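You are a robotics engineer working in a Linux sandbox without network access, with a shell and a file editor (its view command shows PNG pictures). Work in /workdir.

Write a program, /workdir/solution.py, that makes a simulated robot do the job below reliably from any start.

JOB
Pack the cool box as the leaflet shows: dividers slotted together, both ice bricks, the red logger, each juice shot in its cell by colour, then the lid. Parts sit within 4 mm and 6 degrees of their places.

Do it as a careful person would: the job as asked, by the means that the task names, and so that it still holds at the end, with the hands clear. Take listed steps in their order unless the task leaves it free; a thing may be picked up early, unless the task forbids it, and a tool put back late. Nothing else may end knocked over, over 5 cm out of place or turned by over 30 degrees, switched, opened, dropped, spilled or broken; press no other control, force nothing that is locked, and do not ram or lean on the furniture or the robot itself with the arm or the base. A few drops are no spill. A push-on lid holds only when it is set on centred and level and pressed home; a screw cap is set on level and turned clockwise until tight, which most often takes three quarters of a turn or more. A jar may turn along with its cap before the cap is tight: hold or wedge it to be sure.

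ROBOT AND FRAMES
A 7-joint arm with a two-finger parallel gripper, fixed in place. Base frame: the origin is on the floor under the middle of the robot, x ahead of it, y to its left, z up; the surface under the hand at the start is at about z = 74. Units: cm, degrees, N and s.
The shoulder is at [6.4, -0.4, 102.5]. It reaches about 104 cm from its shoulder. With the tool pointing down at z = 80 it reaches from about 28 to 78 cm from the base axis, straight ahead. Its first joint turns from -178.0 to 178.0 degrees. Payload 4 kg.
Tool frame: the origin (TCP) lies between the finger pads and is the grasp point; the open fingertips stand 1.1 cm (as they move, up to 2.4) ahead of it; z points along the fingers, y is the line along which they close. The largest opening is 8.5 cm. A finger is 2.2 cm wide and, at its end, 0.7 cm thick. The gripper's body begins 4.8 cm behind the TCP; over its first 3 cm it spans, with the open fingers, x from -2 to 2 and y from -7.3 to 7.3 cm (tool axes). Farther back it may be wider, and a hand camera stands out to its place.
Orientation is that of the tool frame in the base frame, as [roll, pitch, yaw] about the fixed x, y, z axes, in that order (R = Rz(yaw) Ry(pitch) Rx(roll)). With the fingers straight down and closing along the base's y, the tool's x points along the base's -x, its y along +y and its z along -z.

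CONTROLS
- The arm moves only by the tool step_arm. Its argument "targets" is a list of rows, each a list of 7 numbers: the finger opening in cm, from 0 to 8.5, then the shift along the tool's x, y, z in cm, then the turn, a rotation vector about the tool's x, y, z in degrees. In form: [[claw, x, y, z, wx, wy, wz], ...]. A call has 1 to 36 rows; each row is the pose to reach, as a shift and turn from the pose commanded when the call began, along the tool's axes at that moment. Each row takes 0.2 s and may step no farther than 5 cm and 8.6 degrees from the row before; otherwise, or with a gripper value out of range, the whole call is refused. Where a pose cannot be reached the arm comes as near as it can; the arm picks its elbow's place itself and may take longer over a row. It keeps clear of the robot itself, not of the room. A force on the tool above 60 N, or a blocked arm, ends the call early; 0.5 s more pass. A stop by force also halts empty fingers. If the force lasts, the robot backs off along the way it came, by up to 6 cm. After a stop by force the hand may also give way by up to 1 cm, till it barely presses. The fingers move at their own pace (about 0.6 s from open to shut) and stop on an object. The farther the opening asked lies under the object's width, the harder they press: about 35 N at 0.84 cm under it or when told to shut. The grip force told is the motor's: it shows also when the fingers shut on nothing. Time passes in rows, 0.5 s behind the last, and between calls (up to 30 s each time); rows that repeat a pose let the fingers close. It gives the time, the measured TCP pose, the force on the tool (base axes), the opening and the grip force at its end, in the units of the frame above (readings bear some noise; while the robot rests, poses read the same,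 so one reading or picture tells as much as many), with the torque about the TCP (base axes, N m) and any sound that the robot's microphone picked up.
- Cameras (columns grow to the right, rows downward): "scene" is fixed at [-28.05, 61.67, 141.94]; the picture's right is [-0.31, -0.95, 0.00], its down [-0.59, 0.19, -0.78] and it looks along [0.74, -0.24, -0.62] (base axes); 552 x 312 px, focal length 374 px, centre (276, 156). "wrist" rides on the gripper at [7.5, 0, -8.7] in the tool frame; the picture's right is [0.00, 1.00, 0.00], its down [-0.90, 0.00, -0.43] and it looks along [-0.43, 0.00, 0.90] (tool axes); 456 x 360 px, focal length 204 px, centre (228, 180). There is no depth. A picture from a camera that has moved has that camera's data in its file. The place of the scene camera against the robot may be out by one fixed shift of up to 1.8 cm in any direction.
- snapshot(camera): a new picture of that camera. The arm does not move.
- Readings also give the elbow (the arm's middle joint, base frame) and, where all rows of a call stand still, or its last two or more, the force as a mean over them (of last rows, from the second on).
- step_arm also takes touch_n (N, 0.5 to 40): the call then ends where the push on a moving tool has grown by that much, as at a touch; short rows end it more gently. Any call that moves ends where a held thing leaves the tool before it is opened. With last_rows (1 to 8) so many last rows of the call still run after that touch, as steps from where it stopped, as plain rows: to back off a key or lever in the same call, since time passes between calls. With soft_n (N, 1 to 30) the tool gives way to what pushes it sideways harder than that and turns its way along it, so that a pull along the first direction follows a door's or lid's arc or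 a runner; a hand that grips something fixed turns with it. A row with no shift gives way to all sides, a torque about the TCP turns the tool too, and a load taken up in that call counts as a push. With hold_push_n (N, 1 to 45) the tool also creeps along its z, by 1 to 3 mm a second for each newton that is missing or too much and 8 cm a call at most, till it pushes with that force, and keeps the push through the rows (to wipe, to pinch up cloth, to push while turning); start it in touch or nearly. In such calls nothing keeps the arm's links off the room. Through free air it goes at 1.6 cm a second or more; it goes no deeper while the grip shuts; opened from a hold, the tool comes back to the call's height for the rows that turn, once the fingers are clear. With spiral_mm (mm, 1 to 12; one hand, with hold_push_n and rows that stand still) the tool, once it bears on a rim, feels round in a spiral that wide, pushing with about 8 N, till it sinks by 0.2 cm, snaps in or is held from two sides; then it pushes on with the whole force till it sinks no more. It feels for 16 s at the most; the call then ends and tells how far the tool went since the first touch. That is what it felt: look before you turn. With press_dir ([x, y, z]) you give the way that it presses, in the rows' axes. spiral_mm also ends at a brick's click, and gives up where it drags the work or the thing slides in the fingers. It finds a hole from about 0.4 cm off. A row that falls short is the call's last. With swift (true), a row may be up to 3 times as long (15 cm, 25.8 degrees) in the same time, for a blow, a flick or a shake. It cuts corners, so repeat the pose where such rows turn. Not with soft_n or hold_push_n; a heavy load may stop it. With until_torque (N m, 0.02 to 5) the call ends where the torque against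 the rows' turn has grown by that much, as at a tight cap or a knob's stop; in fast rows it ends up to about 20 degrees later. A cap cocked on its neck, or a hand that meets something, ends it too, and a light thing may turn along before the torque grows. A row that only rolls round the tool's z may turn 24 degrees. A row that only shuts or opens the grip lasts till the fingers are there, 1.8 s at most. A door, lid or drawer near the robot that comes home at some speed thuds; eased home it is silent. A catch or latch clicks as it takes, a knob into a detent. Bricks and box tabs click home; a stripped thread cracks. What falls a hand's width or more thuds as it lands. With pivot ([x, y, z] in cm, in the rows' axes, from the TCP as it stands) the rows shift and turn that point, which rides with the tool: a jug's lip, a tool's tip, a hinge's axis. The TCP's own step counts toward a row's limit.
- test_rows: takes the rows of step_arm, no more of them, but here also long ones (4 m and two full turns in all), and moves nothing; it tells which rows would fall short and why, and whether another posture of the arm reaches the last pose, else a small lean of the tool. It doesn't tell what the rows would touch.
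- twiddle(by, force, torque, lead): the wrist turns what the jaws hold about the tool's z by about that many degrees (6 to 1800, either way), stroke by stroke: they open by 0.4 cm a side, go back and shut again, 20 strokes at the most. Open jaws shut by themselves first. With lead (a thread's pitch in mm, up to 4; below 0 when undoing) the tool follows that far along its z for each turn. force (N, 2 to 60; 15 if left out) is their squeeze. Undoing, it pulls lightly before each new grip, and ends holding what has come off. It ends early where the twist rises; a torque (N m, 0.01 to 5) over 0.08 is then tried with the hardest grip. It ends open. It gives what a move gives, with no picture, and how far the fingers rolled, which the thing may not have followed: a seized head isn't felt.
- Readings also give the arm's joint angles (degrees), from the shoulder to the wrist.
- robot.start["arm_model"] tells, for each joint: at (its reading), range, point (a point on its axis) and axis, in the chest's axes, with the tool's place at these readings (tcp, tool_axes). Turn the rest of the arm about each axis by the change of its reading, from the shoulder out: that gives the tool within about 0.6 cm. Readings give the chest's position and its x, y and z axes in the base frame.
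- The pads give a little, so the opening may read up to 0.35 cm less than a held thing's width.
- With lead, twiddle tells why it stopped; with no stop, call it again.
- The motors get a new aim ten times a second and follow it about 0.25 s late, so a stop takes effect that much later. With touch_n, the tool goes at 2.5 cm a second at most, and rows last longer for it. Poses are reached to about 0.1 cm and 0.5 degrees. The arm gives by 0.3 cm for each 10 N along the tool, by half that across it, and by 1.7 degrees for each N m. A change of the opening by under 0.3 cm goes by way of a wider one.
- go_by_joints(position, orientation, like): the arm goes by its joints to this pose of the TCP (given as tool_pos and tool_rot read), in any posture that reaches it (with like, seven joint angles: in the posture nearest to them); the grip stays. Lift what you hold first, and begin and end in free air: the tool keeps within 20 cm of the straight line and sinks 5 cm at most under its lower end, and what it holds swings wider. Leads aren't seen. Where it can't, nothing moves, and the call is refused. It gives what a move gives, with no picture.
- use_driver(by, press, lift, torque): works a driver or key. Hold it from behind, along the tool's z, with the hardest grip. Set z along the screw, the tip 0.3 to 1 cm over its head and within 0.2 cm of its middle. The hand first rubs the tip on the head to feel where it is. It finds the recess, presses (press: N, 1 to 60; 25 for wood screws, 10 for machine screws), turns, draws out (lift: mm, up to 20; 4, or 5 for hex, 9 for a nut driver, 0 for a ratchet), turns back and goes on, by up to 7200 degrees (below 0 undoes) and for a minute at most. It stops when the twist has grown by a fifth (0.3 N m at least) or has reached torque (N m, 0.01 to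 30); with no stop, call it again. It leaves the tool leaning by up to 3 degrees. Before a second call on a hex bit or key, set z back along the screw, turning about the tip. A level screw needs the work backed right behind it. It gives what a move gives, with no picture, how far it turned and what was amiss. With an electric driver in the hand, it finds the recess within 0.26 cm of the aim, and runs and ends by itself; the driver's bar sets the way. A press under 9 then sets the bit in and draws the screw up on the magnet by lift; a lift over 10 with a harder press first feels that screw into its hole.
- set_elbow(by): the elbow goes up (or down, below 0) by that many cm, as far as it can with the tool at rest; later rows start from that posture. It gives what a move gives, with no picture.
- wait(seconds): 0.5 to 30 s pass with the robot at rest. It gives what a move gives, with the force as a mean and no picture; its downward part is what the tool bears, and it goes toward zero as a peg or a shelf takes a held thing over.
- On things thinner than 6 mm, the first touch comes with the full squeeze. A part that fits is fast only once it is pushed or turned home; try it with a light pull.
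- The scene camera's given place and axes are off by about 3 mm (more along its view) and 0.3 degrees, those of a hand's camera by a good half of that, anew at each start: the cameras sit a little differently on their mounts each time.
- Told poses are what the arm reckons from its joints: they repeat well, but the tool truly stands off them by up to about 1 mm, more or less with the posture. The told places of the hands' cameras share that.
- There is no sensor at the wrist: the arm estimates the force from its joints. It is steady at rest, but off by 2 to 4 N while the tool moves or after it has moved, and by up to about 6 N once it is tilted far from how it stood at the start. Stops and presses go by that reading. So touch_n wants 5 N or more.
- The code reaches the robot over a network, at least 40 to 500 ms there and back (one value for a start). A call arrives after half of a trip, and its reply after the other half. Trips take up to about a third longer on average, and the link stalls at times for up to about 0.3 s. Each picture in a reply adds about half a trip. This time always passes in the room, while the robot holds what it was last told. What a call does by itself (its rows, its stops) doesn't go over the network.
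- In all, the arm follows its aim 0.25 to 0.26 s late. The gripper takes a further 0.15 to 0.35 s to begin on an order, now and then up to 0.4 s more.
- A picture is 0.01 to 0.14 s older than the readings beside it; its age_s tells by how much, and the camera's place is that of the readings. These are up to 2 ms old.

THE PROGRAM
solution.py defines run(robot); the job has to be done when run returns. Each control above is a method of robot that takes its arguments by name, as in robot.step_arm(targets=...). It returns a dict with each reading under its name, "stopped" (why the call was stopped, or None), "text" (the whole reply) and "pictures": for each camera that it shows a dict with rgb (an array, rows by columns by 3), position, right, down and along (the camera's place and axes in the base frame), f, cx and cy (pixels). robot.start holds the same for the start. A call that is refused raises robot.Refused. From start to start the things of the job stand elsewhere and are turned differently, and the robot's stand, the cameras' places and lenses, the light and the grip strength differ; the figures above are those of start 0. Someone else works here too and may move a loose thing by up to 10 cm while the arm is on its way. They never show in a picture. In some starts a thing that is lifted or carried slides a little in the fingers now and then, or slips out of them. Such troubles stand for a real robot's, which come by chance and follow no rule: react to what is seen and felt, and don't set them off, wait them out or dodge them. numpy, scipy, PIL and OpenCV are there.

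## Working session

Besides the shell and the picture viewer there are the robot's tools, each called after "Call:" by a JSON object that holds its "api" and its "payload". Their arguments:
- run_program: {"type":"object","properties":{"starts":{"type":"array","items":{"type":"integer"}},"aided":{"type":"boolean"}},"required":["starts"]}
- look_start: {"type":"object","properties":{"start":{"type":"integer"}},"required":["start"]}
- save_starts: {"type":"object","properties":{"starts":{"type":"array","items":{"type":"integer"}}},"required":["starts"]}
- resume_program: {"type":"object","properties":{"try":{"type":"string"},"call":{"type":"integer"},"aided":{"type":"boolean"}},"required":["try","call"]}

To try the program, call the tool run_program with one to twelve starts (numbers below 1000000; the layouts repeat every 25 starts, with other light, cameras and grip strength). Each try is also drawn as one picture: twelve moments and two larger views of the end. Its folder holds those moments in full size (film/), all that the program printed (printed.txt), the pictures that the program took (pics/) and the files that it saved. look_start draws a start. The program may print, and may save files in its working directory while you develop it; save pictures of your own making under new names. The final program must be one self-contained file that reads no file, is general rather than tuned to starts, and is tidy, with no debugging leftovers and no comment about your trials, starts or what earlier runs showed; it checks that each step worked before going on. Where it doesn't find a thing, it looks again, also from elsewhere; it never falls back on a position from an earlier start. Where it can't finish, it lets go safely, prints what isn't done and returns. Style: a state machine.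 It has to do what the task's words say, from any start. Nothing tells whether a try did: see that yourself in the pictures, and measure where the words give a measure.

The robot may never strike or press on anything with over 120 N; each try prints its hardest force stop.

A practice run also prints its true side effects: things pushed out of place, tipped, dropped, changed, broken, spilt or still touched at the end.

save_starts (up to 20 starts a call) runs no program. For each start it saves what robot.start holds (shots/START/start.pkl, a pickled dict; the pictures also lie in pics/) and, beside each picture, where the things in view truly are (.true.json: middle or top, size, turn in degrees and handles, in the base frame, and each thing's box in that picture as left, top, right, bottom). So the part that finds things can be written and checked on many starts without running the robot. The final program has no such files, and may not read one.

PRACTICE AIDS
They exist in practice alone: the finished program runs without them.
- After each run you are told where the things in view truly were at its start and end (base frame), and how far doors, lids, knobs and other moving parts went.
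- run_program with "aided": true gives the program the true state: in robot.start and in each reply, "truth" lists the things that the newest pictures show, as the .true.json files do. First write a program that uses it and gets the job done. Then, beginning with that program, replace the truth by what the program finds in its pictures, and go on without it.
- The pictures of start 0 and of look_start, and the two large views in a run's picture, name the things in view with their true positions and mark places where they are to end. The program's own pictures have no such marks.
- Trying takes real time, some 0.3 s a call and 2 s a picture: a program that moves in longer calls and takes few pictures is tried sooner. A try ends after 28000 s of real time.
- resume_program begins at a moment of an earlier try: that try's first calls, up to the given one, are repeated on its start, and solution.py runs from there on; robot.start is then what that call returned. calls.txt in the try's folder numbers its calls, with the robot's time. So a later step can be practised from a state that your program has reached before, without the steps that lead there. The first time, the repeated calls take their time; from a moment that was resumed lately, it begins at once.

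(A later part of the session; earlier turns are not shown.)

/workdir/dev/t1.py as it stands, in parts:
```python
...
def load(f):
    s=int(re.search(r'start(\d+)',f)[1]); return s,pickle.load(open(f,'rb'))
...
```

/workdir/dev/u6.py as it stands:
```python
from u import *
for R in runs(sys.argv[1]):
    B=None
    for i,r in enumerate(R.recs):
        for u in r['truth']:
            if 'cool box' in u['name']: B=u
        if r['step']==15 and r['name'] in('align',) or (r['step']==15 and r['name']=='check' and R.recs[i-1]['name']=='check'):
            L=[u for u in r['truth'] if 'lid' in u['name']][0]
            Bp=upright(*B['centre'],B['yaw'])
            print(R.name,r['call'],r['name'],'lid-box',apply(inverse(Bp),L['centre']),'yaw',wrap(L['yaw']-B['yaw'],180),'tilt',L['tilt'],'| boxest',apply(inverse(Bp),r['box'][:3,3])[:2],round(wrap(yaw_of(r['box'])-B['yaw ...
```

Call:
{"api": "run_program", "payload": {"starts": [100,102,103,104,105,106,110,114,120,121,122,123], "aided": true}}

```text
start 100: the program ran to its end; ended at 867 s after 412 calls; force stops 0; side effects: none; picture: runs/024_start100/film.png
truly, at the start (base frame, cm): white cool box middle [47.2, 42.0, 79.7], turned -114.0 degrees; white foam lid middle [40.3, 75.5, 76.1], turned -53.0 degrees; long card divider middle [24.7, 59.9, 77.9], turned -38.0 degrees; short card divider middle [18.0, 60.7, 77.9], turned -38.0 degrees; short card divider middle [27.0, 53.6, 77.9], turned -38.0 degrees; short card divider middle [15.8, 57.8, 77.9], turned -38.0 degrees; red temperature logger middle [27.8, 47.4, 78.9], turned 32.0 degrees; blue ice brick middle [70.7, 28.0, 78.8], turned -45.0 degrees; blue ice brick middle [75.0, 32.2, 78.8], turned -45.0 degrees; orange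 juice shot middle [63.5, 24.7, 78.6], turned -45.0 degrees; green juice shot middle [54.4, 23.6, 78.6], turned -8.0 degrees; green juice shot middle [67.5, 20.8, 78.6], turned 29.0 degrees; orange juice shot middle [66.3, 11.7, 78.6], turned 66.0 degrees; purple juice shot middle [58.4, 19.7, 78.6], turned 103.0 degrees; orange juice shot middle [62.4, 15.7, 78.6], turned 140.0 degrees; orange juice shot middle [59.5, 28.7, 78.6], turned 177.0 degrees
truly, at the end (base frame, cm): white cool box middle [47.2, 41.8, 79.7], turned -114.0 degrees; white foam lid middle [47.2, 41.7, 86.8], turned -114.0 degrees; black divider rack middle [22.5, 57.1, 75.1], turned -38.0 degrees
The cool box is packed and shut.
notes 10:CHECK>RESEAT@262 10:CHECK>RESEAT@279 final n14 pos(0.24, 0, 12) ang(0.1, 1, 3) | t 867.0 calls 412 fmax 24

start 102: the program ran to its end; ended at 881 s after 439 calls; force stops 0; side effects: none; picture: runs/024_start102/film.png
truly, at the start (base frame, cm): white cool box middle [51.4, 51.3, 79.7], turned 48.0 degrees; white foam lid middle [39.2, 77.0, 76.1], turned 85.0 degrees; long card divider middle [24.8, 65.8, 77.9], turned -45.0 degrees; short card divider middle [18.2, 67.3, 77.9], turned -45.0 degrees; short card divider middle [26.3, 59.3, 77.9], turned -45.0 degrees; short card divider middle [15.7, 64.8, 77.9], turned -45.0 degrees; red temperature logger middle [29.1, 51.6, 78.1], turned -136.0 degrees; blue ice brick middle [70.7, 35.1, 78.8], turned -45.0 degrees; blue ice brick middle [75.0, 39.3, 78.8], turned -45.0 degrees; orange juice shot middle [63.5, 31.8, 78.6], turned -45.0 degrees; green juice shot middle [44.0, 32.4, 78.2], turned -84.0 degrees; green juice shot middle [67.5, 27.9, 78.6], turned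 29.0 degrees; orange juice shot middle [56.3, 18.5, 78.2], turned 72.0 degrees; purple juice shot middle [58.4, 26.7, 78.6], turned 103.0 degrees; orange juice shot middle [62.4, 22.8, 78.6], turned 140.0 degrees; orange juice shot middle [59.5, 35.8, 78.6], turned 177.0 degrees
truly, at the end (base frame, cm): white cool box middle [51.4, 52.0, 79.7], turned 49.0 degrees; white foam lid middle [51.4, 52.0, 86.8], turned 49.0 degrees; grey cold tray middle [67.3, 31.7, 74.8], turned -45.0 degrees
The cool box is packed and shut.
notes 0:CARRY>LOCATE@26 (now 0.4 off, tilt 0) 8:CARRY>LOCATE@214 (now 0.3 off, tilt 0) 10:moved2 final n14 pos(0.29, 0, 9) ang(0.06, 1, 1) 15:catch0.7 15:catch0.7 15:catch1.2 15:slid0.4/0 15:catch0.7 15:catch0.7 15:catch0.7 15:slid0.1/-3 | t 881.2 calls 439 fmax 25

start 103: the program ran to its end; ended at 736 s after 383 calls; force stops 0; side effects: none; picture: runs/024_start103/film.png
truly, at the start (base frame, cm): white cool box middle [51.0, 49.6, 79.7], turned 40.0 degrees; white foam lid middle [38.4, 77.7, 76.1], turned -169.0 degrees; long card divider middle [21.2, 63.9, 77.9], turned -45.0 degrees; short card divider middle [14.6, 65.3, 77.9], turned -45.0 degrees; short card divider middle [22.7, 57.3, 77.9], turned -45.0 degrees; short card divider middle [12.1, 62.7, 77.9], turned -45.0 degrees; red temperature logger middle [29.8, 47.5, 78.1], turned 147.0 degrees; blue ice brick middle [67.2, 31.5, 78.8], turned -45.0 degrees; blue ice brick middle [71.4, 35.8, 78.8], turned -45.0 degrees; orange juice shot middle [60.0, 28.3, 78.6], turned -45.0 degrees; green juice shot middle [47.9, 19.7, 78.2], turned -70.0 degrees; green juice shot middle [63.9, 24.3, 78.6], turned 29.0 degrees; orange juice shot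 middle [65.2, 9.1, 78.2], turned -41.0 degrees; purple juice shot middle [54.9, 23.2, 78.6], turned 103.0 degrees; orange juice shot middle [58.8, 19.2, 78.6], turned 140.0 degrees; orange juice shot middle [56.0, 32.2, 78.6], turned 177.0 degrees
truly, at the end (base frame, cm): white cool box middle [51.4, 49.6, 79.7], turned 40.0 degrees; white foam lid middle [51.3, 49.6, 86.8], turned -140.0 degrees; grey cold tray middle [63.8, 28.1, 74.8], turned -45.0 degrees
The cool box is packed and shut.
notes final n14 pos(0.23, 0, 5) ang(0.1, 1, 2) 15:catch0.4 | t 736.4 calls 383 fmax 22

start 104: the program ran to its end; ended at 1282 s after 571 calls; force stops 0; side effects: none; picture: runs/024_start104/film.png
truly, at the start (base frame, cm): white cool box middle [47.5, 49.1, 79.7], turned 144.0 degrees; white foam lid middle [29.9, 70.3, 76.1], turned -51.0 degrees; long card divider middle [17.7, 58.8, 77.9], turned -45.0 degrees; short card divider middle [11.2, 60.2, 77.9], turned -45.0 degrees; short card divider middle [19.2, 52.2, 77.9], turned -45.0 degrees; short card divider middle [8.6, 57.7, 77.9], turned -45.0 degrees; red temperature logger middle [27.6, 44.3, 78.1], turned -58.0 degrees; blue ice brick middle [63.6, 28.0, 78.8], turned -45.0 degrees; blue ice brick middle [67.9, 32.2, 78.8], turned -45.0 degrees; orange juice shot middle [56.4, 24.7, 78.6], turned -45.0 degrees; green juice shot middle [47.4, 23.6, 78.6], turned -8.0 degrees; green juice shot middle [59.5, 19.8, 78.6], turned -122.0 degrees; orange juice shot middle [54.4, 6.5, 78.2], turned -69.0 degrees; purple juice shot middle [39.6, 26.7, 78.2], turned -100.0 degrees; orange juice shot middle [55.3, 15.7, 78.6], turned 140.0 degrees; orange juice shot middle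 [52.5, 28.7, 78.6], turned 177.0 degrees
truly, at the end (base frame, cm): white cool box middle [47.4, 49.2, 79.7], turned 144.0 degrees; white foam lid middle [47.4, 49.2, 86.8], turned 145.0 degrees; cool box leaflet middle [71.7, 71.2, 87.3], turned -37.0 degrees; grey cold tray middle [60.2, 24.6, 74.8], turned -45.0 degrees
The cool box is packed and shut.
notes 6:slid0.3/1 10:CHECK>RESEAT@261 13:moved2 final n14 pos(0.29, 0, 7) ang(0.13, 1, 5) 15:catch0.6 15:catch0.5 15:catch0.7 15:catch0.4 15:catch0.6 15:catch0.4 15:catch0.5 15:catch0.9 15:slid0.5/0 15:catch0.8 15:catch0.6 15:catch0.7 15:catch0.5 15:catch0.7 15:catch0.3 15:INSERT>PUT_BACK@475 15:PUT_BACK>SURVEY@481 15:catch0.6 15:catch0.5 15:catch0.7 15:catch0.6 15:catch0.7 15:catch0.6 15:catch0.7 | t 1281.6 calls 571 fmax 26

start 105: the program ran to its end; ended at 698 s after 378 calls; force stops 0; side effects: none; picture: runs/024_start105/film.png
truly, at the start (base frame, cm): white cool box middle [48.8, 43.1, 79.7], turned -129.0 degrees; white foam lid middle [39.5, 69.7, 76.1], turned 50.0 degrees; long card divider middle [24.8, 58.8, 77.9], turned -45.0 degrees; short card divider middle [18.2, 60.2, 77.9], turned -45.0 degrees; short card divider middle [26.3, 52.2, 77.9], turned -45.0 degrees; short card divider middle [15.7, 57.7, 77.9], turned -45.0 degrees; red temperature logger middle [34.1, 46.7, 78.1], turned -102.0 degrees; blue ice brick middle [70.7, 28.0, 78.8], turned -45.0 degrees; blue ice brick middle [75.0, 32.2, 78.8], turned -45.0 degrees; orange juice shot middle [63.5, 24.7, 78.6], turned -45.0 degrees; green juice shot middle [54.4, 23.6, 78.6], turned -8.0 degrees; green juice shot middle [67.5, 20.8, 78.6], turned 29.0 degrees; orange juice shot middle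 [75.3, 6.2, 78.2], turned -61.0 degrees; purple juice shot middle [58.4, 19.7, 78.6], turned 103.0 degrees; orange juice shot middle [54.9, 12.7, 78.2], turned 98.0 degrees; orange juice shot middle [59.5, 28.7, 78.6], turned 177.0 degrees
truly, at the end (base frame, cm): white cool box middle [48.7, 43.2, 79.7], turned -129.0 degrees; white foam lid middle [48.6, 43.2, 86.8], turned 51.0 degrees; black divider rack middle [22.3, 56.2, 75.1], turned -45.0 degrees; grey cold tray middle [67.3, 24.6, 74.8], turned -45.0 degrees
The cool box is packed and shut.
notes final n14 pos(0.4, 0, 13) ang(0.15, 0, 0) | t 697.9 calls 378 fmax 22

start 106: the program ran to its end; ended at 738 s after 402 calls; force stops 0; side effects: none; picture: runs/024_start106/film.png
truly, at the start (base frame, cm): white cool box middle [50.4, 42.2, 79.7], turned 42.0 degrees; white foam lid middle [37.2, 69.9, 76.1], turned 79.0 degrees; long card divider middle [20.7, 54.3, 77.9], turned -52.0 degrees; short card divider middle [14.4, 56.6, 77.9], turned -52.0 degrees; short card divider middle [21.4, 47.6, 77.9], turned -52.0 degrees; short card divider middle [11.5, 54.4, 77.9], turned -52.0 degrees; red temperature logger middle [28.0, 34.3, 78.1], turned -15.0 degrees; blue ice brick middle [67.2, 24.5, 78.8], turned -45.0 degrees; blue ice brick middle [71.4, 28.7, 78.8], turned -45.0 degrees; orange juice shot middle [60.0, 21.2, 78.6], turned -45.0 degrees; green juice shot middle [52.0, 20.2, 78.6], turned -120.0 degrees; green juice shot middle [63.9, 17.3, 78.6], turned 29.0 degrees; orange juice shot middle [75.0, 1.7, 78.2], turned -147.0 degrees; purple juice shot middle [48.2, 12.7, 78.2], turned -163.0 degrees; orange juice shot middle [55.3, 5.2, 78.2],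 turned 87.0 degrees; orange juice shot middle [56.0, 25.2, 78.6], turned 177.0 degrees
truly, at the end (base frame, cm): white cool box middle [50.6, 42.3, 79.7], turned 42.0 degrees; white foam lid middle [50.5, 42.3, 86.8], turned 42.0 degrees; grey cold tray middle [63.8, 21.1, 74.8], turned -45.0 degrees
The cool box is packed and shut.
notes 2:CARRY>LOCATE@72 2:moved12 (now 11.0 off, tilt 6) 2:slid0.4/4 11:CARRY>LOCATE@286 (now 0.3 off, tilt 0) final n14 pos(0.26, 0, 8) ang(0.1, 1, 1) | t 738.0 calls 402 fmax 22

start 110: the program ran to its end; ended at 789 s after 382 calls; force stops 0; side effects: none; picture: runs/024_start110/film.png
truly, at the start (base frame, cm): white cool box middle [57.7, 50.0, 79.7], turned 35.0 degrees; white foam lid middle [45.7, 75.1, 76.1], turned 117.0 degrees; long card divider middle [28.3, 60.1, 77.9], turned -48.0 degrees; short card divider middle [21.8, 62.0, 77.9], turned -48.0 degrees; short card divider middle [29.4, 53.5, 77.9], turned -48.0 degrees; short card divider middle [19.1, 59.6, 77.9], turned -48.0 degrees; red temperature logger middle [40.5, 39.2, 78.1], turned -55.0 degrees; blue ice brick middle [74.2, 31.5, 78.8], turned -45.0 degrees; blue ice brick middle [78.5, 35.8, 78.8], turned -45.0 degrees; orange juice shot middle [67.0, 28.3, 78.6], turned -45.0 degrees; green juice shot middle [48.1, 34.5, 78.2], turned -59.0 degrees; green juice shot middle [71.0, 24.3, 78.6], turned 29.0 degrees; orange juice shot middle [71.2, 14.9, 78.6], turned -160.0 degrees; purple juice shot middle [54.6, 19.8, 78.2], turned -121.0 degrees; orange juice shot middle [61.2, 13.5, 78.2], turned -164.0 degrees; orange juice shot middle [63.1, 32.2, 78.6], turned 177.0 degrees
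truly, at the end (base frame, cm): white cool box middle [58.0, 50.1, 79.7], turned 35.0 degrees; white foam lid middle [58.0, 50.2, 86.8], turned 35.0 degrees; grey cold tray middle [70.9, 28.1, 74.8], turned -45.0 degrees
The cool box is packed and shut.
notes final n14 pos(0.2, 0, 4) ang(0.08, 3, 2) 15:catch0.3 | t 789.1 calls 382 fmax 23

start 114: the program ran to its end; ended at 787 s after 412 calls; force stops 0; side effects: none; picture: runs/024_start114/film.png
truly, at the start (base frame, cm): white cool box middle [58.4, 50.4, 79.7], turned 46.0 degrees; white foam lid middle [38.0, 67.6, 76.1], turned 152.0 degrees; long card divider middle [22.7, 57.7, 77.9], turned -41.0 degrees; short card divider middle [16.0, 58.7, 77.9], turned -41.0 degrees; short card divider middle [24.7, 51.3, 77.9], turned -41.0 degrees; short card divider middle [13.7, 56.0, 77.9], turned -41.0 degrees; red temperature logger middle [41.8, 40.9, 78.1], turned 82.0 degrees; blue ice brick middle [71.2, 27.8, 78.8], turned -44.0 degrees; blue ice brick middle [75.4, 32.1, 78.8], turned -44.0 degrees; orange juice shot middle [64.1, 24.4, 78.6], turned -44.0 degrees; green juice shot middle [45.7, 27.5, 78.2], turned 90.0 degrees; green juice shot middle [68.1, 20.5, 78.6], turned 30.0 degrees; orange juice shot middle [76.9, 9.9, 78.2], turned -134.0 degrees; purple juice shot middle [59.1, 19.2, 78.6], turned 104.0 degrees; orange juice shot middle [55.5, 13.6, 78.2], turned -130.0 degrees; orange juice shot middle [60.0, 28.3, 78.6], turned 178.0 degrees
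truly, at the end (base frame, cm): white cool box middle [58.7, 50.3, 79.7], turned 47.0 degrees; white foam lid middle [58.6, 50.3, 86.8], turned 47.0 degrees; grey cold tray middle [67.9, 24.3, 74.8], turned -44.0 degrees
The cool box is packed and shut.
notes 4:CHECK>RESEAT@126 5:CHECK>RESEAT@167 14:moved2 final n14 pos(0.26, 0, 5) ang(0.05, 1, 1) | t 786.6 calls 412 fmax 21

start 120: the program ran to its end; ended at 763 s after 393 calls; force stops 0; side effects: none; picture: runs/024_start120/film.png
truly, at the start (base frame, cm): white cool box middle [60.2, 45.6, 79.7], turned 38.0 degrees; white foam lid middle [42.7, 63.7, 76.1], turned -37.0 degrees; long card divider middle [28.1, 54.0, 77.9], turned -57.0 degrees; short card divider middle [22.0, 56.8, 77.9], turned -57.0 degrees; short card divider middle [28.2, 47.2, 77.9], turned -57.0 degrees; short card divider middle [19.0, 54.9, 77.9], turned -57.0 degrees; red temperature logger middle [41.9, 37.9, 78.1], turned -163.0 degrees; blue ice brick middle [74.5, 24.4, 78.8], turned -44.0 degrees; blue ice brick middle [78.6, 28.7, 78.8], turned -44.0 degrees; orange juice shot middle [67.3, 21.1, 78.6], turned -44.0 degrees; green juice shot middle [58.2, 19.8, 78.6], turned -7.0 degrees; green juice shot middle [71.3, 17.2, 78.6], turned 30.0 degrees; orange juice shot middle [75.1, 0.3, 78.2], turned 140.0 degrees; purple juice shot middle [62.3, 15.9, 78.6], turned 104.0 degrees; orange juice shot middle [66.3, 12.0, 78.6], turned 141.0 degrees; orange juice shot middle [64.3, 27.8, 78.6], turned -129.0 degrees
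truly, at the end (base frame, cm): white cool box middle [60.5, 46.1, 79.7], turned 38.0 degrees; white foam lid middle [60.4, 46.1, 86.8], turned -142.0 degrees; grey cold tray middle [71.1, 21.0, 74.8], turned -44.0 degrees
The cool box is packed and shut.
notes 3:CHOOSE>SURVEY@87 final n14 pos(0.22, 0, 5) ang(0.02, 1, 1) | t 762.6 calls 393 fmax 23

start 121: the program ran to its end; ended at 868 s after 434 calls; force stops 0; side effects: none; picture: runs/024_start121/film.png
truly, at the start (base frame, cm): white cool box middle [58.4, 4.2, 79.7], turned -10.0 degrees; white foam lid middle [67.8, 31.3, 76.1], turned -82.0 degrees; long card divider middle [46.6, 27.8, 77.9], turned -91.0 degrees; short card divider middle [43.1, 33.6, 77.9], turned -91.0 degrees; short card divider middle [42.9, 22.2, 77.9], turned -91.0 degrees; short card divider middle [39.5, 33.7, 77.9], turned -91.0 degrees; red temperature logger middle [40.2, 23.0, 78.9], turned 75.0 degrees; blue ice brick middle [59.8, -20.2, 78.8], turned -90.0 degrees; blue ice brick middle [65.8, -20.2, 78.8], turned -90.0 degrees; orange juice shot middle [52.4, -17.4, 78.6], turned -90.0 degrees; green juice shot middle [40.0, -0.3, 78.2], turned -160.0 degrees; green juice shot middle [52.4, -23.0, 78.6], turned -16.0 degrees; orange juice shot middle [40.3, -33.7, 78.2], turned -17.0 degrees; purple juice shot middle [45.2, -17.4, 78.6], turned 58.0 degrees; orange juice shot middle [46.1, -25.1, 78.6], turned -40.0 degrees; orange juice shot middle [53.0, -10.5, 78.6], turned -102.0 degrees
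truly, at the end (base frame, cm): white cool box middle [58.8, 4.6, 79.7], turned -10.0 degrees; white foam lid middle [58.8, 4.6, 86.8], turned 170.0 degrees; grey cold tray middle [55.0, -20.2, 74.8], turned -90.0 degrees; black divider rack middle [42.9, 27.9, 75.1], turned -91.0 degrees
The cool box is packed and shut.
notes 3:catch3.0 3:catch3.0 3:catch3.1 3:catch3.1 3:catch3.1 final n14 pos(0.27, 0, 12) ang(0.07, 2, 3) | t 868.2 calls 434 fmax 23

start 122: the program ran to its end; ended at 719 s after 374 calls; force stops 0; side effects: none; picture: runs/024_start122/film.png
truly, at the start (base frame, cm): white cool box middle [40.8, 48.5, 79.7], turned -131.0 degrees; white foam lid middle [30.8, 74.6, 76.1], turned -148.0 degrees; long card divider middle [12.9, 62.4, 77.9], turned -44.0 degrees; short card divider middle [6.3, 63.8, 77.9], turned -44.0 degrees; short card divider middle [14.5, 55.9, 77.9], turned -44.0 degrees; short card divider middle [3.8, 61.2, 77.9], turned -44.0 degrees; red temperature logger middle [21.8, 49.7, 78.1], turned -50.0 degrees; blue ice brick middle [60.1, 31.5, 78.8], turned -45.0 degrees; blue ice brick middle [64.3, 35.8, 78.8], turned -45.0 degrees; orange juice shot middle [52.9, 28.3, 78.6], turned -45.0 degrees; green juice shot middle [42.3, 26.6, 78.6], turned 71.0 degrees; green juice shot middle [56.9, 24.3, 78.6], turned 29.0 degrees; orange juice shot middle [63.8, 11.6, 78.2], turned -114.0 degrees; purple juice shot middle [46.5, 13.9, 78.2], turned 145.0 degrees; orange juice shot middle [51.8, 19.2, 78.6], turned 140.0 degrees; orange juice shot middle [48.2, 32.5, 78.6], turned 46.0 degrees
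truly, at the end (base frame, cm): white cool box middle [40.6, 48.2, 79.7], turned -132.0 degrees; white foam lid middle [40.5, 48.2, 86.8], turned -132.0 degrees; black divider rack middle [10.4, 59.8, 75.1], turned -44.0 degrees; grey cold tray middle [56.7, 28.1, 74.8], turned -45.0 degrees; cool box leaflet middle [66.4, 77.7, 87.3], turned -49.0 degrees
The cool box is packed and shut.
notes 10:moved2 13:moved2 final n14 pos(0.19, 0, 11) ang(0.08, 2, 1) | t 719.1 calls 374 fmax 25

start 123: the program ran to its end; ended at 594 s after 260 calls; force stops 0; side effects: none; picture: runs/024_start123/film.png
truly, at the start (base frame, cm): white cool box middle [46.2, 44.1, 79.7], turned 51.0 degrees; white foam lid middle [31.0, 67.3, 76.1], turned 88.0 degrees; long card divider middle [13.8, 55.8, 77.9], turned -49.0 degrees; short card divider middle [7.4, 57.8, 77.9], turned -49.0 degrees; short card divider middle [14.8, 49.2, 77.9], turned -49.0 degrees; short card divider middle [4.7, 55.5, 77.9], turned -49.0 degrees; red temperature logger middle [23.8, 42.5, 78.1], turned -50.0 degrees; blue ice brick middle [60.1, 24.5, 78.8], turned -45.0 degrees; blue ice brick middle [64.3, 28.7, 78.8], turned -45.0 degrees; orange juice shot middle [52.9, 21.2, 78.6], turned -45.0 degrees; green juice shot middle [40.9, 12.1, 78.2], turned 44.0 degrees; green juice shot middle [56.9, 17.3, 78.6], turned 29.0 degrees; orange juice shot middle [60.3, 5.0, 78.2], turned -127.0 degrees; purple juice shot middle [47.8, 16.1, 78.6], turned 103.0 degrees; orange juice shot middle [45.4, 7.4, 78.2], turned 129.0 degrees; orange juice shot middle [48.9, 25.2, 78.6], turned 177.0 degrees
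truly, at the end (base frame, cm): white cool box middle [46.1, 44.4, 79.7], turned 52.0 degrees; white foam lid middle [31.0, 67.3, 76.1], turned 88.0 degrees; long card divider middle [46.9, 45.4, 78.7], turned -128.0 degrees; short card divider middle [12.8, 59.9, 75.7], turned -49.0 degrees; short card divider middle [49.6, 48.9, 78.7], turned 142.0 degrees; short card divider middle [46.8, 45.4, 78.7], turned 142.0 degrees; red temperature logger middle [23.8, 42.5, 78.1], turned -50.0 degrees; blue ice brick middle [60.1, 24.5, 78.8], turned -45.0 degrees; blue ice brick middle [64.3, 28.7, 78.8], turned -45.0 degrees; orange juice shot middle [52.9, 21.2, 78.6], turned -45.0 degrees; green juice shot middle [40.9, 12.1, 78.2], turned 44.0 degrees; green juice shot middle [56.9, 17.3, 78.6], turned 29.0 degrees; orange juice shot middle [60.3, 5.0, 78.2], turned -127.0 degrees; purple juice shot middle [47.8, 16.1, 78.6], turned 103.0 degrees; orange juice shot middle [45.4, 7.4, 78.2], turned 129.0 degrees; orange juice shot middle [48.9, 25.2, 78.6], turned 177.0 degrees
Not done: short divider, ice brick, ice brick, logger, purple juice shot, orange juice shot, orange juice shot, purple juice shot, orange juice shot, green juice shot, green juice shot, orange juice shot, lid
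notes X50:heard'] 1:CARRY>LOCATE@50 1:moved4 (now 3.5 off, tilt 0) 1:PICK>LOCATE@63 1:moved7 2:moved10 3:LOCATE>SURVEY@116 3:CHOOSE>SURVEY@127 X137:out of reach 3:CHOOSE>SURVEY@150 3:CHOOSE>SURVEY@166 3:CHOOSE>SURVEY@184 X194:out of reach 3:CHOOSE>SURVEY@204 X211:stops so far X213:stops so far X214:stops so far X216:stops so far X218:stops so far X219:stops so far X221:stops so far 3:CHOOSE>SURVEY@222 X223:stops so far X225:stops so far X227:stops so far X229:stops so far X231:stops so far X233:stops so far X235:stops so far 3:CHOOSE>SURVEY@236 X237:stops so far X239:stops so far X240:stops so far X242:stops so far X243:stops so far X246:out of reach X248:stops so far X249:stops so far X251:stops so far X252:stops so far X254:stops so far X255:stops so far X257:stops so far X258:stops so far X260:stops so far | t 593.6 calls 260 fmax 3
```

```bash
cd /workdir/runs && grep -n -E "extra" 024_start123/log.txt | cut -c1-330 | head -12; echo; sed -n '/^LOCATE 1 /,/^CHOOSE 2/p' 024_start123/log.txt | cut -c1-170 | head -70
```

```text
51:    extra 50 {'heard': 'thud'}
138:    extra 137 {'out of reach, approached as far as the arm can': "row 6 (row 6: the arm would meet the robot's body; short by 2.2 cm and 4.0 degrees)"}
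172:    extra 194 {'out of reach, approached as far as the arm can': "row 8 (row 8: the arm would meet the robot's body; short by 0.9 cm and 2.0 degrees)"}
185:    extra 211 {'stops so far': 1}
186:    extra 213 {'stops so far': 1}
187:    extra 214 {'stops so far': 1}
188:    extra 216 {'stops so far': 1}
189:    extra 218 {'stops so far': 1}
190:    extra 219 {'stops so far': 1}
191:    extra 221 {'stops so far': 1}
202:    extra 223 {'stops so far': 1}
203:    extra 225 {'stops so far': 1}

LOCATE 1 short divider call 40 t 95.5
      search short div 0.73[ 4.6  55.69] 0.72[ 7.48 57.77] 0.26[14.04 49.93]
AIM 1 short divider call 42 t 101.2
      fit short div 0.55 d[-0.07 -0.09 -0.  ][ 0.    0.   -1.84] err[ 0.01 -0.05 -0.  ] yaw-0.3 tilt0.0/0
      fit short div 0.68 d[-0.02 -0.   -0.  ][ 0.    0.   -0.06] err[-0.01 -0.05 -0.  ] yaw-0.3 tilt0.0/0
PICK 1 short divider call 46 t 107.9
    width 0.27 tilt 0 roll 41 lean 0.0
CARRY 1 short divider call 49 t 114.3
    call 50 stopped in row 16: the held thing left the tool; the command [ 1.2 -0.7  0.1] 0.0 
    extra 50 {'heard': 'thud'}
LOCATE 1 short divider call 50 t 118.1
      search short div 0.74[ 4.64 55.52] 0.34[10.88 57.92] 0.29[11.52 52.96]
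      search short div 0.71[14.72 49.44] 0.64[ 4.64 55.52] 0.33[11.68 57.92]
AIM 1 short divider call 55 t 123.5
      fit short div 0.23 d[-0.23 -0.27  0.  ][-0.   -0.   -0.07] err[ 0.43 -2.4   2.2 ] yaw4.7 tilt0.0/121
      fit short div 0.27 d[-0.   -0.01  0.  ][-0.   -0.   -0.08] err[ 0.43 -2.41  2.2 ] yaw4.7 tilt0.0/121
PICK 1 short divider call 59 t 130.3
LOCATE 1 short divider call 63 t 137.8
      search short div 0.75[14.85 49.24] 0.64[ 4.61 55.64] 0.30[11.65 58.04]
      search short div 0.73[ 4.61 55.48] 0.35[10.53 57.56] 0.25[12.93 57.72]
AIM 1 short divider call 69 t 145.6
      fit short div 0.61 d[ 0.   -0.04 -0.  ][-0.   -0.    1.45] err[-0.04 -0.12 -0.  ] yaw-0.2 tilt0.0/0
      fit short div 0.80 d[-0.02  0.01  0.  ][-0.   -0.    0.01] err[-0.06 -0.12 -0.  ] yaw-0.2 tilt0.0/0
PICK 1 short divider call 73 t 151.8
    width 0.27 tilt 0 roll 38 lean 0.0
CARRY 1 short divider call 76 t 157.9
ALIGN 1 short divider call 78 t 166.1
      fit short div 0.86 d[-0.21 -0.03 -0.  ][ 0.    0.   -0.11] err[-0.25 -0.01 -0.04] yaw-0.4 tilt0.1/0
      fit short div 0.86 d[-0.21 -0.03  0.  ][-0.05  0.   -0.13] err[-0.25 -0.01 -0.04] yaw-0.4 tilt0.1/0
      fit cool box 0.74 d[-0.04 -0.05 -0.  ][-0.   -0.   -0.06] err[-0.01 -0.02 -0.  ] yaw0.5 tilt0.0/0
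      search cool box 0.63[46.54 43.98]
      fit cool box 0.84 d[ 0.03  0.3  -0.  ][-0.   -0.    0.81] err[ 0.01 -0.02 -0.  ] yaw0.5 tilt0.0/0
    slide [0.   0.19 0.04] -0.1
    held err[ 0.01 -0.25 -0.04] yaw-0.4 tilt0.1/0 w 0.27
INSERT 1 short divider call 79 t 166.1
    left 0.01 [-1.7 -1.3  1.3] lean 0.1
RELEASE 1 short divider call 82 t 177.1
CHECK 1 short divider call 84 t 179.9
      fit cool box 0.84 d[-0.02  0.14 -0.  ][-0.    0.    0.15] err[-0.03 -0.02 -0.  ] yaw0.6 tilt0.0/0
      search short div 0.58[46.77 45.4 ]
      search short div 0.20[46.89 45.52]
      search short div 0.24[47.25 45.52]
      search short div 0.24[46.53 44.68]
      search short div 0.22[46.29 44.44]
      search short div 0.17[47.73 46.12]
      fit short div 0.54 d[-0.23 -0.03 -0.05][-0.    0.   -0.36] err[-0.06 -0.04 -0.05] yaw-0.0 tilt0.0/0
    seen 1 [ 0.03  0.02 -0.05] 0.3
    placed err[ 0.08 -0.09  0.  ] yaw-1.0 tilt0.0/0
CHOOSE 2 short divider call 89 t 187.7
```

View /workdir/runs/024_start123/film.png

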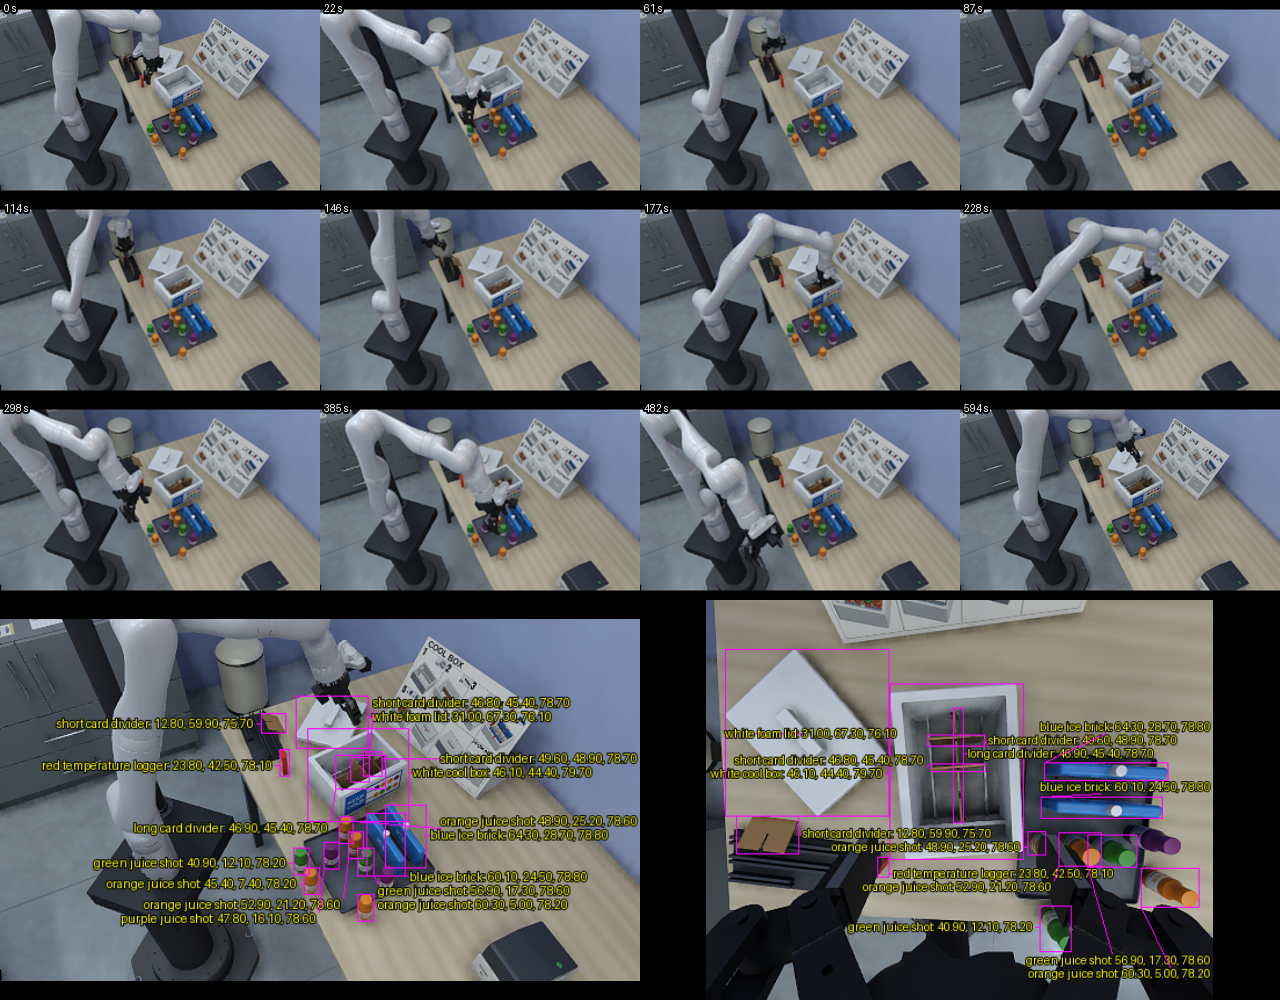

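```bash
cd /workdir/runs && sed -n '176,190p' 024_start123/log.txt | cut -c1-250; sed -n '205,213p' 024_start123/calls.txt | cut -c1-260; cd ../dev; python3 - <<'E'
from u import *
d=pickle.load(open('../runs/024_start123/data.pkl','rb'))
for c in d['cps']:
    if c['call'] in (204,222): print(c['call'],c['last']['text'][:700])
for r in d['recs']:
    if 200<r['call']<222: print(r['call'],r['pose'][:3,3],r['aim'][:3,3])
E
```

```text
      search logger 0.82[23.59 42.34]
      search purple ju 0.86[63.34 14.09] 0.85[47.84 16.09]
      search orange ju 0.86[52.84 21.09] 0.85[49.09 25.09] 0.84[45.34  7.59] 0.83[60.09  5.09]
      search green jui 0.86[56.84 17.34] 0.85[41.09 12.09]
      search lid 0.84[30.84 67.09]
CHOOSE 3 short divider call 204 t 438.6
SURVEY 3 short divider call 204 t 438.6
      search cool box 0.84[45.82 44.03]
    call 211 stopped in row 9: the arm was blocked (arm near the robot's  [-1.3  0.1  1.3] 8.48 
    extra 211 {'stops so far': 1}
    extra 213 {'stops so far': 1}
    extra 214 {'stops so far': 1}
    extra 216 {'stops so far': 1}
    extra 218 {'stops so far': 1}
    extra 219 {'stops so far': 1}
205 455.6 s snapshot
206 458.0 s step_arm
207 458.1 s snapshot
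208 465.9 s step_arm
209 466.1 s snapshot
210 470.7 s go_by_joints
211 472.2 s step_arm
212 472.4 s snapshot
213 477.2 s step_arm
204 t: 438.6
tool_pos: [43.08, 41.01, 95.29]
tool_rot: [179.8, -20.0, 47.8]
force: [-1.7, 0.8, -0.4]
mean force: [-1.59, 0.91, -0.67]
ft_torque: [-0.14, -0.25, -0.02]
grip_width: 8.53
finger_force: 0.1
joint angles: [46.6, 25.1, -1.8, 96.1, 1.8, 38.9, -1.6]
elbow: [18.59, 12.61, 140.62]
joints allow a turn about the tool's z of: [230.0, -230.0]
chest position: [0.01, -0.01, 102.48]
chest axes: [[1.0, 0.0, 0.0], [0.0, 1.0, 0.0], [0.0, 0.0, 1.0]]
204 t: 438.6
tool_pos: [43.08, 41.01, 95.29]
tool_rot: [179.8, -20.0, 47.8]
force: [-1.7, 0.8, -0.4]
mean force: [-1.59, 0.91, -0.67]
ft_torque: [-0.14, -0.25, -0.02]
grip_width: 8.53
finger_force: 0.1
joint angles: [46.6, 25.1, -1.8, 96.1, 1.8, 38.9, -1.6]
elbow: [18.59, 12.61, 140.62]
joints allow a turn about the tool's z of: [230.0, -230.0]
chest position: [0.01, -0.01, 102.48]
chest axes: [[1.0, 0.0, 0.0], [0.0, 1.0, 0.0], [0.0, 0.0, 1.0]]
222 t: 488.7
tool_pos: [43.03, 41.05, 95.29]
tool_rot: [179.9, -20.2, 47.7]
force: [-1.8, -0.3, 0.4]
mean force: [-2.53, -0.2, -0.24]
ft_torque: [-0.18, -0.36, 0.02]
grip_width: 8.48
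finger_force: 0.1
joint angles: [35.0, 26.4, -18.6, 95.8, 14.5, 39.6, -12.3]
elbow: [21.51, 10.2, 140.3]
joints allow a turn about the tool's z of: [230.0, -230.0]
chest position: [0.01, -0.01, 102.48]
chest axes: [[1.0, 0.0, 0.0], [0.0, 1.0, 0.0], [0.0, 0.0, 1.0]]
stops so far: 1
222 t: 488.7
tool_pos: [43.03, 41.05, 95.29]
tool_rot: [179.9, -20.2, 47.7]
force: [-1.8, -0.3, 0.4]
mean force: [-2.53, -0.2, -0.24]
ft_torque: [-0.18, -0.36, 0.02]
grip_width: 8.48
finger_force: 0.1
joint angles: [35.0, 26.4, -18.6, 95.8, 14.5, 39.6, -12.3]
elbow: [21.51, 10.2, 140.3]
joints allow a turn about the tool's z of: [230.0, -230.0]
chest position: [0.01, -0.01, 102.48]
chest axes: [[1.0, 0.0, 0.0], [0.0, 1.0, 0.0], [0.0, 0.0, 1.0]]
stops so far: 1
201 [ 42.1   -7.67 112.94] [ 42.16  -7.69 112.96]
204 [43.08 41.01 95.29] [43.08 41.   95.3 ]
206 [ 46.16  17.89 113.01] [ 46.16  17.87 112.98]
208 [ 35.42  32.68 112.95] [ 35.42  32.66 112.96]
210 [ 19.61  41.76 112.92] [ 19.6   41.78 112.95]
212 [ -5.75  38.98 112.97] [ -5.75  38.98 112.97]
215 [  1.39  43.73 112.98] [  1.42  43.7  112.96]
217 [ 49.96  -0.08 113.  ] [ 49.96  -0.03 112.97]
220 [ 46.18 -17.88 112.98] [ 46.16 -17.89 112.96]
```

```bash
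cd /workdir/runs && for s in 100 104 114; do echo == $s; grep -E -B14 -A1 "^RESEAT" 024_start$s/log.txt | grep -E "seen|placed|fit|RESEAT" | cut -c1-150; done; grep -E "final 13|seen 13|left" 024_start105/log.txt | tail -5
```

```text
== 100
      fit cool box 0.92 d[ 0.02  0.05 -0.  ][ 0.   -0.    0.26] err[ 0.01  0.07 -0.  ] yaw0.3 tilt0.0/0
      fit purple ju 0.64 d[0.09 0.17 0.53][ 0. -0.  0.] err[13.06  0.12  0.58] yaw0.0 tilt0.0/0
    seen 10 [-0.02  0.12  0.53] 0.0
    placed err[13.08 -0.04  0.05] yaw0.0 tilt0.0/0
RESEAT 10 purple juice shot call 262 t 553.1
      fit cool box 0.83 d[ 0.07  0.02 -0.  ][ 0. -0. -0.] err[ 0.06  0.07 -0.  ] yaw0.3 tilt0.0/0
      fit purple ju 0.64 d[0.05 0.1  0.55][ 0. -0. -0.] err[13.18  0.1   0.6 ] yaw0.0 tilt0.0/0
    seen 10 [0.05 0.1  0.55] -0.0
    placed err[13.08 -0.04  0.05] yaw0.0 tilt0.0/0
RESEAT 10 purple juice shot call 279 t 586.8
== 104
      fit cool box 0.65 d[-0.11 -0.06 -0.  ][ 0.   -0.    0.17] err[ 0.04  0.02 -0.  ] yaw0.3 tilt0.0/0
      fit cool box 0.65 d[-0.11 -0.06 -0.  ][ 0.   -0.   -0.66] err[ 0.04  0.01 -0.  ] yaw0.3 tilt0.0/0
      fit purple ju 0.56 d[0.08 0.05 0.36][ 0. -0.  0.] err[13.86  0.09  0.41] yaw0.0 tilt0.0/0
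    seen 10 [0.35 0.1  0.36] 0.0
    placed err[13.49  0.    0.05] yaw0.0 tilt0.0/0
RESEAT 10 purple juice shot call 261 t 547.8
== 114
      fit cool box 1.00 d[-0.08  0.05 -0.  ][0.  0.  0.3] err[ 0.05 -0.1  -0.  ] yaw0.1 tilt0.0/0
      fit ice brick 0.63 d[-0.01  0.14 -0.13][ 0.  -0.   0.6] err[ 0.   -0.07 -0.13] yaw0.3 tilt0.0/0
    seen 4 [-0.35 -0.01 -0.13] 0.1
    placed err[0.32 0.04 0.  ] yaw0.0 tilt0.0/0
RESEAT 4 ice brick call 126 t 254.0
      fit cool box 0.98 d[-0.03  0.04 -0.  ][-0.    0.    0.03] err[ 0.04 -0.01 -0.  ] yaw0.0 tilt0.0/0
      fit ice brick 0.58 d[ 0.01 -0.1  -0.08][-0.    0.    0.46] err[ 0.01 -0.05 -0.08] yaw0.0 tilt0.0/0
    seen 5 [-0.41  0.   -0.08] -0.0
    placed err[ 0.37 -0.05  0.  ] yaw0.0 tilt0.0/0
RESEAT 5 ice brick call 167 t 329.9
    left -0.05 [ 0.5  0.  -2.1] lean 0.2
    seen 13 [ 0.11  0.29 -0.01] 0.0
    left 0.07 [-0.5 -2.8 -1.7] lean 0.2
    final 13 [ 0.1   0.38 -0.05] 0 0
    left 0.11 [-0.2 -0.4  0.7] lean 0.1
```

```bash
cd /workdir/dev && python3 u6.py '024_start10[24]' 2>&1 | cut -c1-130; sed -n '/^AIM 15/,$p' ../runs/024_start104/log.txt | cut -c1-150 | head -40
```

```text
024_start102 379 align lid-box [-0.16 12.98 10.7 ] yaw 0.0 tilt 0 | boxest [ 0.03 -0.06] -0.1 inview True [23.4, 17.2, 4.3]
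024_start102 386 align lid-box [ 0.01 13.25 10.6 ] yaw 0.0 tilt 0 | boxest [-0.02  0.26] -0.1 inview True [23.4, 17.2, 4.3]
024_start102 393 align lid-box [-0.06 13.33 10.6 ] yaw 0.0 tilt 0 | boxest [-0.01  0.29] -0.0 inview True [23.4, 17.2, 4.3]
024_start102 400 align lid-box [ 0.16 13.39 10.1 ] yaw 0.0 tilt 1 | boxest [0.  0.3] 0.0 inview True [23.4, 17.2, 4.3]
024_start102 407 align lid-box [-0.12 13.55 10.6 ] yaw 0.0 tilt 0 | boxest [0.02 0.3 ] -0.0 inview True [23.4, 17.2, 4.3]
024_start102 414 align lid-box [-0.06 13.33 10.5 ] yaw 1.0 tilt 0 | boxest [0.02 0.3 ] -0.0 inview True [23.4, 17.2, 4.3]
024_start102 421 align lid-box [-0.2  13.34 10.7 ] yaw 0.0 tilt 0 | boxest [0.03 0.38] -0.0 inview True [23.4, 17.2, 4.3]
024_start102 438 check lid-box [0.  0.  7.1] yaw 0.0 tilt 0 | boxest [-0.06  0.25] -0.1 inview True [23.4, 17.2, 4.3]
024_start104 378 align lid-box [  0.17 -12.48  10.6 ] yaw 0.0 tilt 12 | boxest [ 0.06 -0.  ] 0.3 inview True [23.4, 17.2, 4.3]
024_start104 385 align lid-box [  0.51 -12.61  10.5 ] yaw 1.0 tilt 12 | boxest [ 0.07 -0.  ] 1.7 inview True [23.4, 17.2, 4.3]
024_start104 392 align lid-box [  0.51 -12.61  10.6 ] yaw 2.0 tilt 12 | boxest [ 0.05 -0.  ] 1.8 inview True [23.4, 17.2, 4.3]
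024_start104 399 align lid-box [  0.73 -12.57  10.5 ] yaw 2.0 tilt 12 | boxest [ 0.05 -0.  ] 1.9 inview True [23.4, 17.2, 4.3]
024_start104 406 align lid-box [  0.53 -12.47  10.8 ] yaw 2.0 tilt 11 | boxest [ 0.08 -0.  ] 1.7 inview True [23.4, 17.2, 4.3]
024_start104 413 align lid-box [  0.51 -12.61  10.5 ] yaw 2.0 tilt 12 | boxest [ 0.05 -0.  ] 1.5 inview True [23.4, 17.2, 4.3]
024_start104 420 align lid-box [  0.37 -12.59  10.5 ] yaw 1.0 tilt 12 | boxest [ 0.07 -0.  ] 1.5 inview True [23.4, 17.2, 4.3]
024_start104 427 align lid-box [  0.49 -12.75  10.6 ] yaw 2.0 tilt 12 | boxest [ 0.03 -0.  ] 1.7 inview True [23.4, 17.2, 4.3]
024_start104 434 align lid-box [  0.57 -12.69  10.1 ] yaw 1.0 tilt 12 | boxest [ 0.05 -0.  ] 1.9 inview True [23.4, 17.2, 4.3]
024_start104 441 align lid-box [  0.65 -12.63  10.5 ] yaw 1.0 tilt 12 | boxest [ 0.02 -0.  ] 1.5 inview True [23.4, 17.2, 4.3]
024_start104 448 align lid-box [  0.41 -12.31  10.6 ] yaw 1.0 tilt 11 | boxest [ 0.04 -0.  ] 1.6 inview True [23.4, 17.2, 4.3]
024_start104 455 align lid-box [  0.49 -12.75  10.6 ] yaw 4.0 tilt 11 | boxest [ 0.07 -0.  ] 1.7 inview True [23.4, 17.2, 4.3]
024_start104 462 align lid-box [  0.01 -12.6   10.6 ] yaw 1.0 tilt 11 | boxest [ 0.03 -0.  ] 1.6 inview True [23.4, 17.2, 4.3]
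024_start104 469 align lid-box [  0.44 -13.03  10.5 ] yaw 2.0 tilt 12 | boxest [ 0.05 -0.  ] 1.7 inview True [23.4, 17.2, 4.3]
024_start104 504 align lid-box [  0.31 -12.51  10.6 ] yaw 0.0 tilt 13 | boxest [ 0.1  -0.01] 0.3 inview True [23.4, 17.2, 4.3]
024_start104 511 align lid-box [  0.65 -12.63  10.6 ] yaw 2.0 tilt 12 | boxest [ 0.04 -0.01] 2.1 inview True [23.4, 17.2, 4.3]
024_start104 518 align lid-box [  0.59 -12.55  10.7 ] yaw 2.0 tilt 12 | boxest [ 0.04 -0.01] 1.8 inview True [23.4, 17.2, 4.3]
024_start104 525 align lid-box [  0.79 -12.65  10.6 ] yaw 1.0 tilt 12 | boxest [ 0.03 -0.01] 1.6 inview True [23.4, 17.2, 4.3]
024_start104 532 align lid-box [  0.61 -12.41  10.6 ] yaw 2.0 tilt 12 | boxest [ 0.03 -0.01] 1.8 inview True [23.4, 17.2, 4.3]
024_start104 539 align lid-box [  0.65 -12.63  10.5 ] yaw 3.0 tilt 11 | boxest [ 0.06 -0.01] 1.9 inview True [23.4, 17.2, 4.3]
024_start104 546 align lid-box [  0.43 -12.67  10.5 ] yaw 2.0 tilt 12 | boxest [ 0.04 -0.01] 1.8 inview True [23.4, 17.2, 4.3]
024_start104 553 align lid-box [  0.55 -12.83  10.5 ] yaw 2.0 tilt 12 | boxest [ 0.04 -0.01] 1.8 inview True [23.4, 17.2, 4.3]
024_start104 570 check lid-box [-0.   0.   7.1] yaw 1.0 tilt 0 | boxest [-0.03  0.07] 1.7 inview True [23.4, 17.2, 4.3]
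AIM 15 lid call 368 t 773.5
      fit lid 1.00 d[ 0.05  0.06 -0.01][-0.    0.    0.07] err[-0.07 -0.13  0.04] yaw-0.1 tilt0.0/0
      fit lid 0.99 d[-0.01 -0.01  0.  ][-0.    0.   -0.01] err[-0.08 -0.14  0.04] yaw-0.2 tilt0.0/0
PICK 15 lid call 372 t 785.3
    width 2.39 tilt 10 roll 63 lean 0.1
CARRY 15 lid call 375 t 793.2
ALIGN 15 lid call 377 t 801.6
      fit lid 0.94 d[-0.    0.02  0.03][ 0.37 -0.05  0.03] err[-0.08  0.03 -0.06] yaw0.1 tilt11.9/12
      fit lid 0.94 d[-0.    0.02  0.04][ 0.37 -0.05  0.03] err[-0.08  0.03 -0.06] yaw0.1 tilt11.9/12
      fit cool box 0.93 d[ 0.01  0.   -0.  ][-0.    0.    1.43] err[ 0.07 -0.   -0.  ] yaw1.7 tilt0.0/0
    slide [-0.01  0.1   0.13] -0.2
    held err[-0.08  0.02 -0.06] yaw0.1 tilt11.9/12 w 2.39
INSERT 15 lid call 378 t 801.6
    call 383 stopped in row 5: the force on the tool changed by as much a [-0.7  0.2  0.3] 2.39 
    left 0.60 [-2.4 -0.7 -1.7] lean 11.4
ALIGN 15 lid call 384 t 819.5
      fit lid 0.93 d[ 0.    0.01 -0.07][0.12 0.01 0.01] err[ 0.02  0.08 -0.06] yaw0.4 tilt11.3/12
      fit lid 0.93 d[ 0.    0.01 -0.07][0.12 0.01 0.01] err[ 0.01  0.08 -0.06] yaw0.4 tilt11.3/12
      fit cool box 0.90 d[-0.02 -0.   -0.  ][-0.    0.    0.14] err[ 0.05 -0.   -0.  ] yaw1.8 tilt0.0/0
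    slide [ 0.1   0.03 -0.07] 0.3
    held err[ 0.02  0.07 -0.07] yaw0.4 tilt11.3/12 w 2.39
INSERT 15 lid call 385 t 819.5
    call 390 stopped in row 5: the force on the tool changed by as much a [-0.8 -1.4  2.3] 2.39 
    left 0.54 [-0.1 -1.3 -0.8] lean 11.4
ALIGN 15 lid call 391 t 837.8
      fit lid 0.95 d[ 0.   -0.01  0.03][-0.08  0.02  0.05] err[-0.11  0.06 -0.06] yaw-0.4 tilt11.5/12
      fit lid 0.96 d[ 0.   -0.01  0.03][-0.08  0.01  0.06] err[-0.11  0.06 -0.06] yaw-0.4 tilt11.5/12
      fit cool box 0.82 d[-0. -0. -0.][-0.    0.    0.11] err[ 0.05 -0.   -0.  ] yaw1.9 tilt0.0/0
    slide [-0.13 -0.01  0.04] 0.2
    held err[-0.11  0.05 -0.07] yaw-0.4 tilt11.5/12 w 2.39
INSERT 15 lid call 392 t 837.8
    call 397 stopped in row 5: the force on the tool changed by as much a [-1.7 -0.1  1. ] 2.39 
    left 0.71 [-3.8 -2.2 -0.4] lean 11.5
ALIGN 15 lid call 398 t 854.8
      fit lid 0.95 d[ 0.    0.01 -0.18][ 0.1   0.07 -0.04] err[-0.05  0.03 -0.04] yaw-0.1 tilt11.4/12
      fit lid 0.94 d[ 0.    0.01 -0.18][ 0.1   0.07 -0.04] err[-0.05  0.03 -0.04] yaw-0.1 tilt11.4/12
      fit cool box 0.88 d[ 0.03 -0.   -0.  ][-0.    0.   -0.22] err[ 0.08 -0.   -0.  ] yaw1.7 tilt0.0/0
    slide [ 0.06 -0.05 -0.2 ] 0.2
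    held err[-0.05  0.02 -0.05] yaw-0.1 tilt11.4/12 w 2.39
INSERT 15 lid call 399 t 854.8
```

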